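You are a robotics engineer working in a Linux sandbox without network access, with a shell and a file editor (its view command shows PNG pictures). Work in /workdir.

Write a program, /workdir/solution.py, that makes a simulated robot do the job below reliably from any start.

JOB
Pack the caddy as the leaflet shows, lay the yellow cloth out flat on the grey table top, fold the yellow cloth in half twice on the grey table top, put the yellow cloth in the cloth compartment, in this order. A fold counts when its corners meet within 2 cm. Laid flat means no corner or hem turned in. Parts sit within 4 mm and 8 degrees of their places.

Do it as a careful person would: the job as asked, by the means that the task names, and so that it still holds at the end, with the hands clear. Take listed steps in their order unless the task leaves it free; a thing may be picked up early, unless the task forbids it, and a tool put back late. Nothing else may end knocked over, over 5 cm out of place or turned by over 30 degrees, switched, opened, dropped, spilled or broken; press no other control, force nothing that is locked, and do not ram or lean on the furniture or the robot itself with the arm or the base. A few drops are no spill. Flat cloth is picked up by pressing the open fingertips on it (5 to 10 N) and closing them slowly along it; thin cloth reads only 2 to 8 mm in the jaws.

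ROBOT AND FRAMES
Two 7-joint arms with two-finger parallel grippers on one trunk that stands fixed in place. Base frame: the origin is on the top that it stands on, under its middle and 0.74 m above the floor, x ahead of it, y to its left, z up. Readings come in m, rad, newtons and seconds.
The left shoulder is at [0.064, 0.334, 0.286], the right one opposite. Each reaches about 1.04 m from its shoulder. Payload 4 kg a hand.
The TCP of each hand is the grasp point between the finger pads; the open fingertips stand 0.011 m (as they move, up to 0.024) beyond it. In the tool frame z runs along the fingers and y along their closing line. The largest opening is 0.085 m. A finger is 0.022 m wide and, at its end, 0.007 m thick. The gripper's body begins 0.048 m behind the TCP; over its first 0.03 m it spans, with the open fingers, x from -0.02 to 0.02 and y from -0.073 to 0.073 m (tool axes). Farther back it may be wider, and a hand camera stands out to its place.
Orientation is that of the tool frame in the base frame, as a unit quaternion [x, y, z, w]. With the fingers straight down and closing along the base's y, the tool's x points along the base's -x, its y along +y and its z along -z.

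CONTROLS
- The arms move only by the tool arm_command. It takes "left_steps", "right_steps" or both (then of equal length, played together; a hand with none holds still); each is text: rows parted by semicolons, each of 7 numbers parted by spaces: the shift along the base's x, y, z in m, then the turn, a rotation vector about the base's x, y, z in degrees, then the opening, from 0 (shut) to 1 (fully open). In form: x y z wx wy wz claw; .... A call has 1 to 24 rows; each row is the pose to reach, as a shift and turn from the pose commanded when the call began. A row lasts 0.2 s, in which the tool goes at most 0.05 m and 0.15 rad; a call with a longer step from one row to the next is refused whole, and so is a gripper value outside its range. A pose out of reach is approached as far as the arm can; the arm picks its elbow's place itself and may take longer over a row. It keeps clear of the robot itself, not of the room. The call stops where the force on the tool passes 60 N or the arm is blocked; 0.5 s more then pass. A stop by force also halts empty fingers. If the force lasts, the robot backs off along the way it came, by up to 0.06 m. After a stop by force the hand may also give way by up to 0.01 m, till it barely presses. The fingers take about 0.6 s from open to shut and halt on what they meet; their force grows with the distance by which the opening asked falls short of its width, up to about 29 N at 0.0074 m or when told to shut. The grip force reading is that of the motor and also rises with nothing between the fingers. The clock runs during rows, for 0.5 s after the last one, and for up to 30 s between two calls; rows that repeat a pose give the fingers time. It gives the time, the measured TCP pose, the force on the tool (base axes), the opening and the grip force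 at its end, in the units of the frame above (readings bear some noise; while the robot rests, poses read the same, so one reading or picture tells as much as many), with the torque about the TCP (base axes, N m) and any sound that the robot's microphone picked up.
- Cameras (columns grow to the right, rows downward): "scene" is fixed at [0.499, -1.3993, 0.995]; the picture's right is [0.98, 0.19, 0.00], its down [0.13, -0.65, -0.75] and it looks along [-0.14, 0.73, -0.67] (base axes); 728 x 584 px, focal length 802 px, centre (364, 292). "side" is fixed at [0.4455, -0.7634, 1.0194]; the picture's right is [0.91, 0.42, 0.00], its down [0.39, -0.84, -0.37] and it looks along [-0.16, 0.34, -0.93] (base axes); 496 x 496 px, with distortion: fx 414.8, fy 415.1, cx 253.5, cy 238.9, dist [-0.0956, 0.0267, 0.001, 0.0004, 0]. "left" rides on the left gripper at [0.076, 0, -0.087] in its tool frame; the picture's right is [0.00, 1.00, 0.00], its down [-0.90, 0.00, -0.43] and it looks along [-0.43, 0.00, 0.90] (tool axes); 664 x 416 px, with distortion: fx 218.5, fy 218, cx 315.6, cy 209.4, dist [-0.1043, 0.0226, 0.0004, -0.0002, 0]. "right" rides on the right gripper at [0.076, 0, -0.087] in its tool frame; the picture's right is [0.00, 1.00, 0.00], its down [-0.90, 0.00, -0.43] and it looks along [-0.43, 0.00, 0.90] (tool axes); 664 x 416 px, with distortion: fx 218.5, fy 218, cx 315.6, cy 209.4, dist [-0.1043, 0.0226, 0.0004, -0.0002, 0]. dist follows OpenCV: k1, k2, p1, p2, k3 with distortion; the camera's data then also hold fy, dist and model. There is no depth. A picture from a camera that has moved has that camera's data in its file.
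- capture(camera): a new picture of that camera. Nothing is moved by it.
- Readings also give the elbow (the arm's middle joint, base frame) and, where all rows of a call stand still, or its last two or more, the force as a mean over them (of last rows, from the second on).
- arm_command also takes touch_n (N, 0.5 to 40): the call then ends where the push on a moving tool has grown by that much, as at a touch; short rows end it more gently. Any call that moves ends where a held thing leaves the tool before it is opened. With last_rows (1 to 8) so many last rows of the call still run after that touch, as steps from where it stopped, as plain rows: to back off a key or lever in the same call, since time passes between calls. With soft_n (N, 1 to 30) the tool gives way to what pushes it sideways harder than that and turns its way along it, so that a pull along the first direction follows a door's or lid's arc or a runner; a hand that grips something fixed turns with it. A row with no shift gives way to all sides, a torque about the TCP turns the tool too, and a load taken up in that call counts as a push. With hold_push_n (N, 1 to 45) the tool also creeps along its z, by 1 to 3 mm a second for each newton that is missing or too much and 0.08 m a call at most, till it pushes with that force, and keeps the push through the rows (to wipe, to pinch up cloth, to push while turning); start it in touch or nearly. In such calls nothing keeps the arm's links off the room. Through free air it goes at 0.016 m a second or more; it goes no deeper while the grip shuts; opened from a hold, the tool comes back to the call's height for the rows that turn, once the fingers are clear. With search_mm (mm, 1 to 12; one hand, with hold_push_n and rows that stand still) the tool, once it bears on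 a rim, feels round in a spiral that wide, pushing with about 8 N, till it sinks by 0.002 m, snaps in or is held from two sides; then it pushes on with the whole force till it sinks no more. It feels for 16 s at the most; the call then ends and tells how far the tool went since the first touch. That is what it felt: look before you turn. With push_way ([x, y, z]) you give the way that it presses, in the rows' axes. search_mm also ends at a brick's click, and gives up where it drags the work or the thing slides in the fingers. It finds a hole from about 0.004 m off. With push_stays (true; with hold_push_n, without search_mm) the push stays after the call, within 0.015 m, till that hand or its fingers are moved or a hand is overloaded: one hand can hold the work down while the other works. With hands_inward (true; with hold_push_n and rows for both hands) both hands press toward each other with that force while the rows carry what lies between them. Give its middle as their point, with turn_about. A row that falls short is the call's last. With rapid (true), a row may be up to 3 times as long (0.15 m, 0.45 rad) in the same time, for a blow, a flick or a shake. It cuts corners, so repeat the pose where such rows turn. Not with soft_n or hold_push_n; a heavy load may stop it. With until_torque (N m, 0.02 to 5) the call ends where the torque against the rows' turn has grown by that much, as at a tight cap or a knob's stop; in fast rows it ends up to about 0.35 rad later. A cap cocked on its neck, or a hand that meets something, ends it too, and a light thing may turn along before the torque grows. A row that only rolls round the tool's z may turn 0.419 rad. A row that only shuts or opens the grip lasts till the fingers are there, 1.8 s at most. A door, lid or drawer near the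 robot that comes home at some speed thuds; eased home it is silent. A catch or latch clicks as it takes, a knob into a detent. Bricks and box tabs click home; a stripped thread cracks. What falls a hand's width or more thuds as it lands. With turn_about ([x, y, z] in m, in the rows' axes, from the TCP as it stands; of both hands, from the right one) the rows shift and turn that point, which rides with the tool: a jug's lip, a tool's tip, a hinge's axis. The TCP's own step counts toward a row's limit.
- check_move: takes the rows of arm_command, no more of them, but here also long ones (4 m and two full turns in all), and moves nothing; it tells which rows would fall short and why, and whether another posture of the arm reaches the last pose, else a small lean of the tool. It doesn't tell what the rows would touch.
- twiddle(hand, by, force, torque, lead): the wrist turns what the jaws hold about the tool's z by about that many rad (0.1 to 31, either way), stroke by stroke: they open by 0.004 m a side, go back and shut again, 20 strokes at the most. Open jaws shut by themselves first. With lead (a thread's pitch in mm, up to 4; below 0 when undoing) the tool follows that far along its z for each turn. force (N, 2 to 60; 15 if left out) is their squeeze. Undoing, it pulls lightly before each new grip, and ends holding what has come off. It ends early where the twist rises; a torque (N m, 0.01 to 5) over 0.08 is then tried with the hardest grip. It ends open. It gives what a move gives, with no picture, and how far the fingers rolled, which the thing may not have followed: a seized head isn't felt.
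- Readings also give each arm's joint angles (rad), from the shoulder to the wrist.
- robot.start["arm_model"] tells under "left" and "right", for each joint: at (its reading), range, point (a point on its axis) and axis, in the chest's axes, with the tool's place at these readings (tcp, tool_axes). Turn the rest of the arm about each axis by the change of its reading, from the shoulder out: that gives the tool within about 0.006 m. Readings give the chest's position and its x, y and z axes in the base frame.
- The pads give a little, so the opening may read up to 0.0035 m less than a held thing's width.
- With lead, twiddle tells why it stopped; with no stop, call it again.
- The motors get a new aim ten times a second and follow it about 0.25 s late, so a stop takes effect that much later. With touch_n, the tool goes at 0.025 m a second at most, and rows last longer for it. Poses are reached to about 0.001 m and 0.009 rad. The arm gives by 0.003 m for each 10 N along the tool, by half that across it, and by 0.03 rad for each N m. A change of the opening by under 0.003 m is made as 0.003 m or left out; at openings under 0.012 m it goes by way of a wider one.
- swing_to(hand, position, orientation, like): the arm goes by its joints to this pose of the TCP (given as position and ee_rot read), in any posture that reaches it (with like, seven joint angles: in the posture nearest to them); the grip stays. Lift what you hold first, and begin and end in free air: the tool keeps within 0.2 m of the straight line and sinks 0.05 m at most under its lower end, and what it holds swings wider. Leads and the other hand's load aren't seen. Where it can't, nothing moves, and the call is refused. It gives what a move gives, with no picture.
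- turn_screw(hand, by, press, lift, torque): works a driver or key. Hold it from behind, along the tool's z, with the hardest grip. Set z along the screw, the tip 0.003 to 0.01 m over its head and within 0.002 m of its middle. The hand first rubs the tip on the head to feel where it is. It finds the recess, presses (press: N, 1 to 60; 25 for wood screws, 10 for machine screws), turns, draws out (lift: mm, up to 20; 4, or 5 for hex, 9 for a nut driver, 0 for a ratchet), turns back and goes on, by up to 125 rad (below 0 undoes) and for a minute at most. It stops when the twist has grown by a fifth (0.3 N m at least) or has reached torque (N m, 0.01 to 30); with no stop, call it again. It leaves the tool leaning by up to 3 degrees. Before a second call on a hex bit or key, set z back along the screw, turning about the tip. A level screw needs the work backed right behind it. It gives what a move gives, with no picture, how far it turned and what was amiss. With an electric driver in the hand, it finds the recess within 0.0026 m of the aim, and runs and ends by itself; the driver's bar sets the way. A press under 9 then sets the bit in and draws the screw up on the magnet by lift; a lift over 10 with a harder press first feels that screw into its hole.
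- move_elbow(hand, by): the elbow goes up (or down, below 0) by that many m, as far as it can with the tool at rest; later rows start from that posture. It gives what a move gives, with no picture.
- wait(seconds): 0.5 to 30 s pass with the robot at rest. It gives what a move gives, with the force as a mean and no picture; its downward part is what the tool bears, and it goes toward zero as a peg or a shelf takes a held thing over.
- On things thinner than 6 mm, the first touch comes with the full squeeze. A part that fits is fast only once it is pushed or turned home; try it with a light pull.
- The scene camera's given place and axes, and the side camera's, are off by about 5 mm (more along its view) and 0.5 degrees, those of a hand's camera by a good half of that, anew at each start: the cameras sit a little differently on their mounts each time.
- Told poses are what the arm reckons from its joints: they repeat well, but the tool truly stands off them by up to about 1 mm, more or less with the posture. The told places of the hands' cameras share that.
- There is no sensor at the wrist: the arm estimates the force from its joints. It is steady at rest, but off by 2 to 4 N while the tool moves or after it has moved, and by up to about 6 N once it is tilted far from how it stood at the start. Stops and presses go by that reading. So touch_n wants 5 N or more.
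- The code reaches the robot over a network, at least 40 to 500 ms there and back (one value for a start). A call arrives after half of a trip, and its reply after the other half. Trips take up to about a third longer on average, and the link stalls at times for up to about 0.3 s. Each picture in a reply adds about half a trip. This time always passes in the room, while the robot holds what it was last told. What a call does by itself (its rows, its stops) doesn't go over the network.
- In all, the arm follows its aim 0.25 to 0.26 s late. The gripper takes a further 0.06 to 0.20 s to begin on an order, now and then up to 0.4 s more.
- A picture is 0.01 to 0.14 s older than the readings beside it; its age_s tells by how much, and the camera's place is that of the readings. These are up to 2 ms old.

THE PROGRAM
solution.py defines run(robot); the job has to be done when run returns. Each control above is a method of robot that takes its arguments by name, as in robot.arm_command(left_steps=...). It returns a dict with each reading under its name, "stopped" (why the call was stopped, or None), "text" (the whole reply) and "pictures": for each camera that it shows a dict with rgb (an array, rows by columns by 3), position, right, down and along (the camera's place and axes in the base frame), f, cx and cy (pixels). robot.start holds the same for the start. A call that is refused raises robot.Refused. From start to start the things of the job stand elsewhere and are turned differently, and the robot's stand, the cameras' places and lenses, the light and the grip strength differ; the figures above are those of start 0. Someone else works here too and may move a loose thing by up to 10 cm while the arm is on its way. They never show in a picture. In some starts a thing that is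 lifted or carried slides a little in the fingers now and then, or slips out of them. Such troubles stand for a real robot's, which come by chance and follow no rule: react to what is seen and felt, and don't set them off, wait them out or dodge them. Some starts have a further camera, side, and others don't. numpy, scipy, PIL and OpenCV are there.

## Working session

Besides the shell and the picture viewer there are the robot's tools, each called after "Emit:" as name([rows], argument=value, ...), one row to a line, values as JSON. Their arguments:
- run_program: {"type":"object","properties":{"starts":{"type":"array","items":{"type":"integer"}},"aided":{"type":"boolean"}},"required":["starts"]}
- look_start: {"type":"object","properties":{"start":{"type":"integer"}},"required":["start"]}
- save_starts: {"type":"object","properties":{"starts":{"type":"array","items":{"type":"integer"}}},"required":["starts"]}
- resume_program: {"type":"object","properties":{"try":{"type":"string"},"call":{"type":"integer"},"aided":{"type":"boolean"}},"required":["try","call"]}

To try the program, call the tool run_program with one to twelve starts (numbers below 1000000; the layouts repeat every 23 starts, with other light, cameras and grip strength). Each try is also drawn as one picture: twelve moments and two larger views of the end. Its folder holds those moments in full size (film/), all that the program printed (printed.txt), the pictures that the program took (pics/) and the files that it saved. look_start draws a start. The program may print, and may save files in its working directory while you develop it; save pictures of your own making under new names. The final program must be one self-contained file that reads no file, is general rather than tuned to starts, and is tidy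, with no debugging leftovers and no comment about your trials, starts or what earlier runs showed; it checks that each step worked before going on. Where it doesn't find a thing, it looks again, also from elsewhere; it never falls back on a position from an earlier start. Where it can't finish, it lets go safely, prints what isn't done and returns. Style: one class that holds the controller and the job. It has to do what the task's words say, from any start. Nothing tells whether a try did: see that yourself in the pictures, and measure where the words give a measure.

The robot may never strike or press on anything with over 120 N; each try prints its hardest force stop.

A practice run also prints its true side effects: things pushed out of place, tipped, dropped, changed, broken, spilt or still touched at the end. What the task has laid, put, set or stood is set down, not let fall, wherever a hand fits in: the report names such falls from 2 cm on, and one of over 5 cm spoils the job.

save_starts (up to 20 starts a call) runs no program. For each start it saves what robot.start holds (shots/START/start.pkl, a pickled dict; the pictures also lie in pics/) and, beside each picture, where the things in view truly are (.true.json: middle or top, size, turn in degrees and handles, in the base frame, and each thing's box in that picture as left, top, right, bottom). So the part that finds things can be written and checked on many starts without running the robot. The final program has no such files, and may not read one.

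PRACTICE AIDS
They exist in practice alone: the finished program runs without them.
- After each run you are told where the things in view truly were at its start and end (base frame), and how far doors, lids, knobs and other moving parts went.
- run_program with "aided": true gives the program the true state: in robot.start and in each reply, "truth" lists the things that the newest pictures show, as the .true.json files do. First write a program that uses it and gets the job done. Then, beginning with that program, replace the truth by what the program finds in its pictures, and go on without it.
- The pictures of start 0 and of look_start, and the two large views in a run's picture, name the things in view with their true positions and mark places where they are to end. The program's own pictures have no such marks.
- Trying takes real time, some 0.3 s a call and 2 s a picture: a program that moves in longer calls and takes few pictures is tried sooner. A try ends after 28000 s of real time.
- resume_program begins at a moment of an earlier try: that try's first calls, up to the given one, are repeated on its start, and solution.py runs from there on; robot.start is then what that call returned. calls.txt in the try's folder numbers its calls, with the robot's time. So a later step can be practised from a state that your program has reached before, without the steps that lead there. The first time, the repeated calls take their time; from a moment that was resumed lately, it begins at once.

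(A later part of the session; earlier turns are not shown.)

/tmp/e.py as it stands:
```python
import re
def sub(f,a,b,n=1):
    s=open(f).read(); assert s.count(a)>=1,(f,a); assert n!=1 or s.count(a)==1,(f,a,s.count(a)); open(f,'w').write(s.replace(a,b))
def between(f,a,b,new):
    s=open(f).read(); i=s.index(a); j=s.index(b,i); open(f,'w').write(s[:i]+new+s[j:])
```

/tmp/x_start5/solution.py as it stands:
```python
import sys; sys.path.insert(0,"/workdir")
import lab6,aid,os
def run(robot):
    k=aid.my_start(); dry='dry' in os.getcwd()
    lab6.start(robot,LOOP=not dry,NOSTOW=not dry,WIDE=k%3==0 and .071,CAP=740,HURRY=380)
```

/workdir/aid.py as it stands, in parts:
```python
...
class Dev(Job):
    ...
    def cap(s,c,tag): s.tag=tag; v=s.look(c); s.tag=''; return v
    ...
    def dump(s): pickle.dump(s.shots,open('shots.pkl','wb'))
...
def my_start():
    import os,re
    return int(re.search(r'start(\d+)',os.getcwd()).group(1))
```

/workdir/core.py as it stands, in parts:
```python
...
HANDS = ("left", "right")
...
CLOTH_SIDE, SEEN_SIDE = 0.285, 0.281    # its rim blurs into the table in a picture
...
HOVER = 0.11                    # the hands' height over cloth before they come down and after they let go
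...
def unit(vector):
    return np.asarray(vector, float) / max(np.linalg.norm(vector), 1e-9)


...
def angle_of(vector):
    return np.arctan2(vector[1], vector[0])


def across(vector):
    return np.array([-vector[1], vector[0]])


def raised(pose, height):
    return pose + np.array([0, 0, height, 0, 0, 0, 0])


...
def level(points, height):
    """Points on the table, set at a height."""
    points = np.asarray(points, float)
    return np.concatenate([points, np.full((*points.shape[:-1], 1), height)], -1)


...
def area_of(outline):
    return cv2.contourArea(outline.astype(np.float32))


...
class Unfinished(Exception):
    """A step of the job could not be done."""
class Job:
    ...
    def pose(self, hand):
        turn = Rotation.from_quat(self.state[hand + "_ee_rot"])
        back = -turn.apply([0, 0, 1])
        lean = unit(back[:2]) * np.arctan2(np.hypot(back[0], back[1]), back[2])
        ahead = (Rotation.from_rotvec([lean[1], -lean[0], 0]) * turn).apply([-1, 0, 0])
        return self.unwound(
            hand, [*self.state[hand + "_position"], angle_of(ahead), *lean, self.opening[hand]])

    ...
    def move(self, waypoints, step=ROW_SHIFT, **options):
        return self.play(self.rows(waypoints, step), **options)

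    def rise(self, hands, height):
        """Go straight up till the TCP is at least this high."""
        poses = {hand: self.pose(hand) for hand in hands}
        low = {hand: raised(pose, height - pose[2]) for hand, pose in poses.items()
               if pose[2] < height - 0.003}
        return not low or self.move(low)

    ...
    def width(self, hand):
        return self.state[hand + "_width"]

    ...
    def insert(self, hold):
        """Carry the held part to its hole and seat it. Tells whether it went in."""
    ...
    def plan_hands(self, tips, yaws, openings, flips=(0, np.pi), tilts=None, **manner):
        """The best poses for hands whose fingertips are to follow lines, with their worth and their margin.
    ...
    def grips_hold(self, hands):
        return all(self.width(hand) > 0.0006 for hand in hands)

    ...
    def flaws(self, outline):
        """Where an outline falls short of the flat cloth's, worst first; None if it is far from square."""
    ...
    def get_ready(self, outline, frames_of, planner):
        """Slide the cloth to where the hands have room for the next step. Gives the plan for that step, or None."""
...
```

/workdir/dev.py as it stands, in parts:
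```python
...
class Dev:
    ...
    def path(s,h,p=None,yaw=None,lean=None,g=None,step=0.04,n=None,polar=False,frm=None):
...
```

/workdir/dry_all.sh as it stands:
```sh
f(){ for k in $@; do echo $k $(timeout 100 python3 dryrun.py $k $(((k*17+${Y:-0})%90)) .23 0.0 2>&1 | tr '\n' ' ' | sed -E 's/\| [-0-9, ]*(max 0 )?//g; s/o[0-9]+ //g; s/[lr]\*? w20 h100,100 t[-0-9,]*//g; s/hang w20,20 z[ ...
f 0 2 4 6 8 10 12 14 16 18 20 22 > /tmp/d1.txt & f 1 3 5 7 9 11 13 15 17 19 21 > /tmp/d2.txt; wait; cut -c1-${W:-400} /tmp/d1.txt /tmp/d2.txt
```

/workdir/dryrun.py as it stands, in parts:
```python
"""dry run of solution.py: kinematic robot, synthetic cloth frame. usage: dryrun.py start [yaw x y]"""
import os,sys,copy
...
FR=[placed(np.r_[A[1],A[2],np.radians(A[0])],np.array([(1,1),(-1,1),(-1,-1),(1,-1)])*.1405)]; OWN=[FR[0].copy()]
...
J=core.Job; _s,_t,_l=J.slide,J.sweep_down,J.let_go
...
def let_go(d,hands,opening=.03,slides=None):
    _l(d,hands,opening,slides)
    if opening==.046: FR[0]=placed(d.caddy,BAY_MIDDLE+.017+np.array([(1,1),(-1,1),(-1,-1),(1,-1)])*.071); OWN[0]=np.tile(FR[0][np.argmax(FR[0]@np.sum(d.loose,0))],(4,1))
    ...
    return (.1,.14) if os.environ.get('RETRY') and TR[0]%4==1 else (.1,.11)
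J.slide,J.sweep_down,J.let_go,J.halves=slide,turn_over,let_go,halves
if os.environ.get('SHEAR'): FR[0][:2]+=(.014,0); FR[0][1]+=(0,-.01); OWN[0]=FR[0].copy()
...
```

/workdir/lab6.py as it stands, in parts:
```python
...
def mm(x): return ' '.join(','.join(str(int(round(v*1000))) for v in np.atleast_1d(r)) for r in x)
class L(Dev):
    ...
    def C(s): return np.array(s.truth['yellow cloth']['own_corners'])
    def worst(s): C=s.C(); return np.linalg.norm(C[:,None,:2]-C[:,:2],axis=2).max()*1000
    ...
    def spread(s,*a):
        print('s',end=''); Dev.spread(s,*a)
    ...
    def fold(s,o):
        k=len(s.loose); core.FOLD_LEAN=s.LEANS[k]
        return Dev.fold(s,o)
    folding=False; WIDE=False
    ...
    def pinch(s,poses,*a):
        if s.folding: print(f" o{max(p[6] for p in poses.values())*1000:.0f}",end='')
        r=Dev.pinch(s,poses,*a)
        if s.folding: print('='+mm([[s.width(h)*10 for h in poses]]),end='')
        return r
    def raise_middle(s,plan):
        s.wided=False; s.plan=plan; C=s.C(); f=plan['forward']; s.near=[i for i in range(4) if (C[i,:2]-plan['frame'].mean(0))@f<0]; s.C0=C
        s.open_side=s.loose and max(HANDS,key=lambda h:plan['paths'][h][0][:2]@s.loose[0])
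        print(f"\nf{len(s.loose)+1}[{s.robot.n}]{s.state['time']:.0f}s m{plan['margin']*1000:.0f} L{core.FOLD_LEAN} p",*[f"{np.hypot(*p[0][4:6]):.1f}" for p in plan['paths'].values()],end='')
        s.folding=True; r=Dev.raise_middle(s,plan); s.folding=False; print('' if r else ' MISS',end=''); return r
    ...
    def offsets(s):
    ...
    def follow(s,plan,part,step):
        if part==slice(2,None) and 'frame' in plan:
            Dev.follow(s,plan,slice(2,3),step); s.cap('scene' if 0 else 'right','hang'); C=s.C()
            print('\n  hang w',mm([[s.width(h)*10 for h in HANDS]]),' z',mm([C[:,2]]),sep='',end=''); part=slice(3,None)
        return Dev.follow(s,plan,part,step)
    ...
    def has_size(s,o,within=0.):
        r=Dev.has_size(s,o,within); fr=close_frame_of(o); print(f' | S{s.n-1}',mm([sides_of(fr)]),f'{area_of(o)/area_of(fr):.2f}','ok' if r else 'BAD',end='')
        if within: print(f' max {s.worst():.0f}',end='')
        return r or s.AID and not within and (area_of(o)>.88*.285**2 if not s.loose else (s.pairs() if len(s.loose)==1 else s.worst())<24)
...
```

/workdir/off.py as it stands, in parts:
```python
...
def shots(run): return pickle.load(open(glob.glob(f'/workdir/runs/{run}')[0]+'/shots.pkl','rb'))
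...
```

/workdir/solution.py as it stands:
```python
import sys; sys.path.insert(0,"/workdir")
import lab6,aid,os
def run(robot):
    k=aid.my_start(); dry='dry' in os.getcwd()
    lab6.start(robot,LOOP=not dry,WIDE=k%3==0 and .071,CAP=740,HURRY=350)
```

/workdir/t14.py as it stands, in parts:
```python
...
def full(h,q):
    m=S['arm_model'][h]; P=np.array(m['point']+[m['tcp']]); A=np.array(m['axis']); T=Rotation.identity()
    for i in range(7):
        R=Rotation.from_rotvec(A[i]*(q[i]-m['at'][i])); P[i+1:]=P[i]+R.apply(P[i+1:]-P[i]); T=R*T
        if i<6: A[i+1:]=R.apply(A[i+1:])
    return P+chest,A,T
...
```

```bash
cd /workdir && python3 - <<'E'
exec(open('/tmp/e.py').read())
sub('dryrun.py',"J.slide,J.sweep_down,J.let_go,J.halves=","_w=J.width\nJ.width=lambda d,h:_w(d,h)+(.001 if d.loose else 0)\nJ.slide,J.sweep_down,J.let_go,J.halves=")
open('lab7.py','w').write('''"""ledge pinch: mid-line (M) or carry-over (B) second fold"""
from lab6 import *
import lab6,os
ARC=((0.03,0.22),(0.2,0.6),(0.5,0.85),(0.8,0.63),(0.96,0.3))
class L7(L):
    VAR='M'
    def see_cloth(s,*a,**k):
        if s.state['time']>s.CAP+(0 if s.flat else 100): raise Unfinished('time cap')
        s.tag=f'S{s.n}'; o,v=Dev.see_cloth(s,*a,**k); s.shots[-1]['outline']=o; s.tag=''; s.shot=s.shots[-1]; s.n+=1
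        if s.flat:
            f=s.flaws(o); print(f" {area_of(o)/.285**2*100:.0f}"+(f"g{f[0].depth*1000:.0f}" if f else ''),end='')
            if f and s.state['time']>s.HURRY and f[0].depth<(.014 if s.state['time']<s.CAP-200 else .02) and not s.freeing: raise StopIteration(o)
        return o,v
    def choices(s,view,outline,stalls):
        R=Dev.choices(s,view,outline,stalls); C=s.C()[:,:2]
        def key(cs):
            d=[np.linalg.norm(C-c.point,axis=1) for c in cs]; ids=[x.argmin() for x in d]
            return not(len(cs)==2 and (ids[0]-ids[1])%2 and all(x.min()<.022 and np.sort(x)[1]>.04 for x in d))
        return R if stalls>1 or not s.AID else sorted(R,key=key)
    def pinch_fault(s,plan,hand):
        r=Dev.pinch_fault(s,plan,hand)
        if r is not None and hand==s.open_side:
            s.misses+=1; r=r+plan['sides'][hand][1]*(.005,-.009,.012,0,0)[s.misses-1]
        return r
    def raise_middle(s,plan): s.misses=0; return L.raise_middle(s,plan)
    def fold(s,o):
        if not s.loose or s.VAR=='M': return Dev.fold(s,o)
        for s.more in (0,.005,.014):
            plan=s.get_ready(o,s.hems_of,s.plan_turn)
            if plan is None: print(' noplan',end=''); return Dev.fold(s,o)
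            ok=s.raise_hem(plan)
            if ok: s.loose.append(plan['forward']); s.turn_over(plan)
            o,_=s.see_cloth()
            if not s.has_size(o): return None
            if ok: return o
    def plan_turn(s,frame):
        forward,line=unit(frame[2:].sum(0)-frame[:2].sum(0)),unit(frame[1]-frame[0]); flap,opening,behind,stroke=.052,.04,.038,.082
        lines=[]; tilts=[]
        for corner,target,inward in((frame[0],frame[3],line),(frame[1],frame[2],-line)):
            hem=inward@s.loose[0]<0; inset=core.LEDGE_INSET+s.more if hem else .018; tilts.append(-inward*core.LEDGE_TILT*hem)
            start=corner+flap*forward+inset*inward; end=target-(flap+.002)*forward+(inset-.002)*inward
            arc=[[*(start+(end-start)*a),h*(CLOTH_SIDE/2-flap)] for a,h in ARC]
            lines.append(np.array([[*(start-forward*opening/2),0],*arc,[*end,.012],*level(end+(.018-inset)*inward+np.outer(np.linspace(0,stroke/2,3)-behind,forward),0)]))
        yaws=dict.fromkeys(HANDS,np.full(len(lines[0]),angle_of(across(forward)))); ops=dict.fromkeys(HANDS,[opening,*[0]*(len(ARC)+2),stroke/2,stroke])
        worth,margin,paths=max((s.plan_hands(dict(zip(hs,lines)),yaws,ops,tilts=dict(zip(hs,tilts)),steady=True) for hs in(HANDS,HANDS[::-1])),key=lambda p:p[0])
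        return dict(worth=worth,margin=margin,paths=paths,frame=frame,forward=forward)
    def raise_hem(s,plan):
        f,frame,paths=plan['forward'],plan['frame'],plan['paths']; s.plan=plan; C=s.C(); s.near=[i for i in range(4) if (C[i,:2]-frame.mean(0))@f<0]
        h=max(HANDS,key=lambda h:paths[h][0][:2]@s.loose[0])
        print(f"\\nB2[{s.robot.n}]{s.state['time']:.0f}s m{plan['margin']*1000:.0f} {h[0]}* p",*[f"{np.hypot(*paths[k][0][4:6]):.1f}" for k in HANDS],end='')
        s.pinch({k:p[0] for k,p in paths.items()},dict.fromkeys(HANDS,f*.02)); s.follow(plan,slice(1,3),.02)
        s.cap(h,'Blow'); z=s.C()[s.near,2]; print(' w',mm([[s.width(k)*10 for k in HANDS]]),' z',mm([z]),sep='',end='')
        if s.grips_hold(HANDS) and z.min()>.034 or len(s.near)!=2: return True
        print(' MISS',end='')
        s.move({k:[p[1],raised(p[1],.004-ARC[0][1]*.09)] for k,p in paths.items()},.02); s.let_go(HANDS,.045,dict.fromkeys(HANDS,-.0225*f)); return False
    def turn_over(s,plan):
        f,paths=plan['forward'],plan['paths']; h=max(HANDS,key=lambda h:paths[h][0][:2]@s.loose[0])
        s.follow(plan,slice(3,4),.02); s.cap(h,'Barc'); s.follow(plan,slice(4,-3),.02)
        s.move({k:[s.pose(k)+np.r_[f*g/2,0,0,0,0,g] for g in(.012,.024,.024)] for k in HANDS}); s.rise(HANDS,HOVER); s.cap(h,'Bfree'); print(' |',s.offsets(),end='')
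        s.cloth=(plan['frame'].mean(0)+f*CLOTH_SIDE/4)[None]
        s.spread({k:p[-3] for k,p in paths.items()},f,paths['left'][-1][6]); s.cap(h,'Bwiped'); print('\\n  wiped',s.offsets(),end='')
        if 'dry' in os.getcwd():
            import __main__ as D; m=D.FR[0].mean(0)
            for X,k in((D.FR,1),(D.OWN,2)): X[0]=X[0]-k*np.outer(np.minimum((X[0]-m)@f,0),f)
    def plan_spread(s,p,w,*a):
        r=Dev.plan_spread(s,p,w,*a)
        if a: s.cap('right','laid'); print(f" laid {s.worst():.0f} z",mm([s.C()[:,2]]),'wipe' if r else 'nowipe',end='')
        return r
def start(robot,**k):
    d=L7(robot); vars(d).update(k)
    try: d.run()
    except Exception: traceback.print_exc()
    print(f" end {d.state['time']:.0f}s"); d.dump()
''')
sub('lab6.py','''        k=len(s.loose); core.FOLD_LEAN=s.LEANS[k]
''','')
sub('lab6.py',""" L{core.FOLD_LEAN} p",*[f"{np.hypot(*p[0][4:6]):.1f}" for p in plan['paths'].values()]""",""" p",*[f"{np.hypot(*plan['paths'][h][0][4:6]):.1f}" for h in HANDS]""")
open('solution.py','w').write('''import sys; sys.path.insert(0,"/workdir")
import lab7,aid,os
def run(robot):
    k=aid.my_start(); dry='dry' in os.getcwd()
    lab7.start(robot,LOOP=not dry,VAR=os.environ.get('VAR','MB'[k%2]),CAP=880,HURRY=280)
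''')
sub('dry_all.sh',"s/[lr]\\*? w20 h100,100 t[-0-9,]*//g; s/hang w20,20 z[50,]*//g;","s/[lr] w[23]0 h100,110 t[-0-9,]*//g; s/w[23]0 h100,110 t[-0-9,]*//g; s/hang w[230,]* z[50,]*//g; s/o39=[0-9,]*//g; s/wiped.{10,70}max [0-9]*//; s/w30,30 z50,50//; s/z 50,50,50,50//;")
E
python3 dryrun.py 46 -10 .25 .02; python3 dryrun.py 47 -10 .25 .02;  RETRY=1 python3 dryrun.py 48 -10 .25 .02; Y=30 W=150 bash dry_all.sh
```

```text
; 97g1
flat[4] S0 sides 281 281 281 281 z 50 50 50 50 >-17
f1[12]0s m32 p 0.1 0.1 o39=20,20 l w20 h100,110 t-135,146 r w20 h100,110 t-135,146
  hang w30,30 z50,50,50,50 | 0,0,0 0,0,0  | S2 141,281,140,281 1.00 ok >19
f2[36]0s m24 p 0.0 0.3 o39=30,30 l w30 h100,110 t r* w30 h100,110 t-138,-138,143,143
  hang w30,30 z50,50,50,50 | 0,0,50 0,0,50 0,0,50 0,0,50 max 0  | S4 141,141,140,140 1.00 ok
stow[54] laid 0 z 50,50,50,50 wipes | S5 142,142,142,142 1.00 ok max 0 K -54,88,50 -54,88,50 -54,88,50 -54,88,50 max 0 DONE
 end 0s
; 97g1
flat[6] S0 sides 281 281 281 281 z 50 50 50 50
f1[6]0s m18 p 0.2 0.0 o39=20,20 l w20 h100,110 t-135,146 r w20 h100,110 t-135,146
  hang w30,30 z50,50,50,50 | 0,0,0 0,0,0  | S1 281,140,281,141 1.00 ok >-71
B2[33]0s m9 r* p 0.0 0.3 w30,30 z50,50 | 140,0,50 -140,0,50 -140,0,50 140,0,50 max 281s
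  wiped 140,0,50 -140,0,50 -140,0,50 140,0,50 max 281 | S3 141,140,140,141 1.00 ok
stow[55] laid 0 z 50,50,50,50 wipes | S4 142,142,142,142 1.00 ok max 0 K -54,88,50 -54,88,50 -54,88,50 -54,88,50 max 0 DONE
 end 0s
; 97g1
flat[4] S0 sides 281 281 281 281 z 50 50 50 50 >6
f1[12]0s m8 p 0.0 0.1 o39=20,20 l w20 h100,140 t-135,146 r w20 h100,110 t-135,146 o39=20 l w20 h100,110 t-141,140
  hang w30,30 z50,50,50,50 | 0,0,0 0,0,0  | S2 281,141,281,141 1.00 ok >-94
f2[47]0s m6 p 0.0 0.2 o39=30,30 l w30 h100,110 t r* w30 h100,140 t-138,-138,143,143 o39=30 r* w30 h100,110 t-144,-144,137,137
  hang w30,30 z50,50,50,50 | 0,0,50 0,0,50 0,0,50 0,0,50 max 0  | S4 141,141,141,141 1.00 ok
stow[75] laid 0 z 50,50,50,50 wipes | S5 142,142,142,142 1.00 ok max 0 K -54,88,50 -54,88,50 -54,88,50 -54,88,50 max 0 DONE
 end 0s
0 ; >17 f10s m24 p 0.0 0.0 >34 f20s m24 p 0.0 0.3 runs stow laid 0 wipes max 0 DONE
2 ; >39 f10s m6 p 0.1 0.0 >-9 >-90 f20s m16 p 0.3 0.0 lab.py lab2.py lab3.py lab4.py lab5.py lab6.py lab7.py stow laid 0 wipes max 0 DONE
4 ; >-9 f10s m7 p 0.1 0.1 >9 f20s m16 p 0.3 0.0 lab.py lab2.py lab3.py lab4.py lab5.py lab6.py lab7.py stow laid 0 wipes max 0 DONE
6 ; >65 f10s m5 p 0.1 0.0 >64 f20s m16 p 0.0 0.3 runs stow laid 0 wipes max 0 DONE
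8 ; >-9 f10s m28 p 0.1 0.1 >26 f20s m26 p 0.3 0.0 lab.py lab2.py lab3.py lab4.py lab5.py lab6.py lab7.py stow laid 0 wipes max 0 DONE
10 ; >-20 >4 f10s m6 p 0.1 0.1 >9 f20s m7 p 0.3 0.0 lab.py lab2.py lab3.py lab4.py lab5.py lab6.py lab7.py stow laid 0 wipes max 0 DONE
12 ; >32 f10s m7 p 0.2 0.1 >90 >4 f20s m14 p 0.3 0.0 lab.py lab2.py lab3.py lab4.py lab5.py lab6.py lab7.py stow laid 0 wipes max 0 DONE
14 ; >0 f10s m7 p 0.1 0.1 >-7 f20s m6 p 0.2 0.3 runs stow laid 0 wipes max 0 DONE
16 ; >-32 f10s m13 p 0.1 0.1 >-90 >-9 f20s m24 p 0.0 0.3 runs stow laid 0 wipes max 0 DONE
18 ; >24 f10s m3 p 0.0 0.1 >81 f20s m13 p 0.1 0.3 runs stow laid 0 wipes max 0 DONE
20 ; >-43 f10s m11 p 0.0 0.0 >24 f20s m24 p 0.0 0.3 runs stow laid 0 wipes max 0 DONE
22 ; >55 f10s m3 p 0.1 0.2 >81 f20s m10 p 0.3 0.0 lab.py lab2.py lab3.py lab4.py lab5.py lab6.py lab7.py stow laid 0 wipes max 0 DONE
1 ; >52 f10s m11 p 0.1 0.0 >90 B20s m9 lab.py lab2.py lab3.py lab4.py lab5.py lab6.py lab7.py p 0.3 0.0 max 281s stow laid 0 wipes max 0 DONE
3 ; >22 f10s m11 p 0.1 0.0 >81 B20s m9 lab.py lab2.py lab3.py lab4.py lab5.py lab6.py lab7.py p 0.3 0.0 max 281s stow >-86 laid 0 wipes max 0 DONE
5 ; >-25 f10s m5 p 0.0 0.1 >73 B20s m9 runs p 0.0 0.3 max 281s stow >-0 laid 0 wipes max 0 DONE
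7 ; >9 f10s m14 p 0.0 0.1 B20s m9 runs p 0.0 0.3 max 281s stow laid 0 wipes max 0 DONE
9 ; >-30 f10s m32 p 0.1 0.1 B20s m9 runs p 0.0 0.3 max 281s stow laid 0 wipes max 0 DONE
11 ; >-37 f10s m7 p 0.0 0.2 >73 B20s m9 runs p 0.0 0.3 max 281s stow >-0 laid 0 wipes max 0 DONE
13 ; f10s m24 p 0.1 0.1 B20s m9 runs p 0.0 0.3 max 281s stow >-62 laid 0 wipes max 0 DONE
15 ; >-19 f10s m7 p 0.0 0.1 >77 B20s m9 lab.py lab2.py lab3.py lab4.py lab5.py lab6.py lab7.py p 0.3 0.0 max 281s stow >0 laid 0 wipes max 0 DONE
17 ; >54 f10s m8 p 0.1 0.0 >77 B20s m9 lab.py lab2.py lab3.py lab4.py lab5.py lab6.py lab7.py p 0.3 0.0 max 281s stow laid 0 wipes max 0 DONE
19 ; >-9 f10s m21 p 0.1 0.1 B20s m9 runs p 0.0 0.3 max 281s stow >-66 laid 0 wipes max 0 DONE
21 ; >-64 f10s m19 p 0.0 0.0 B20s m8 runs p 0.0 0.3 max 281s stow >-44 laid 0 wipes max 0 DONE
```

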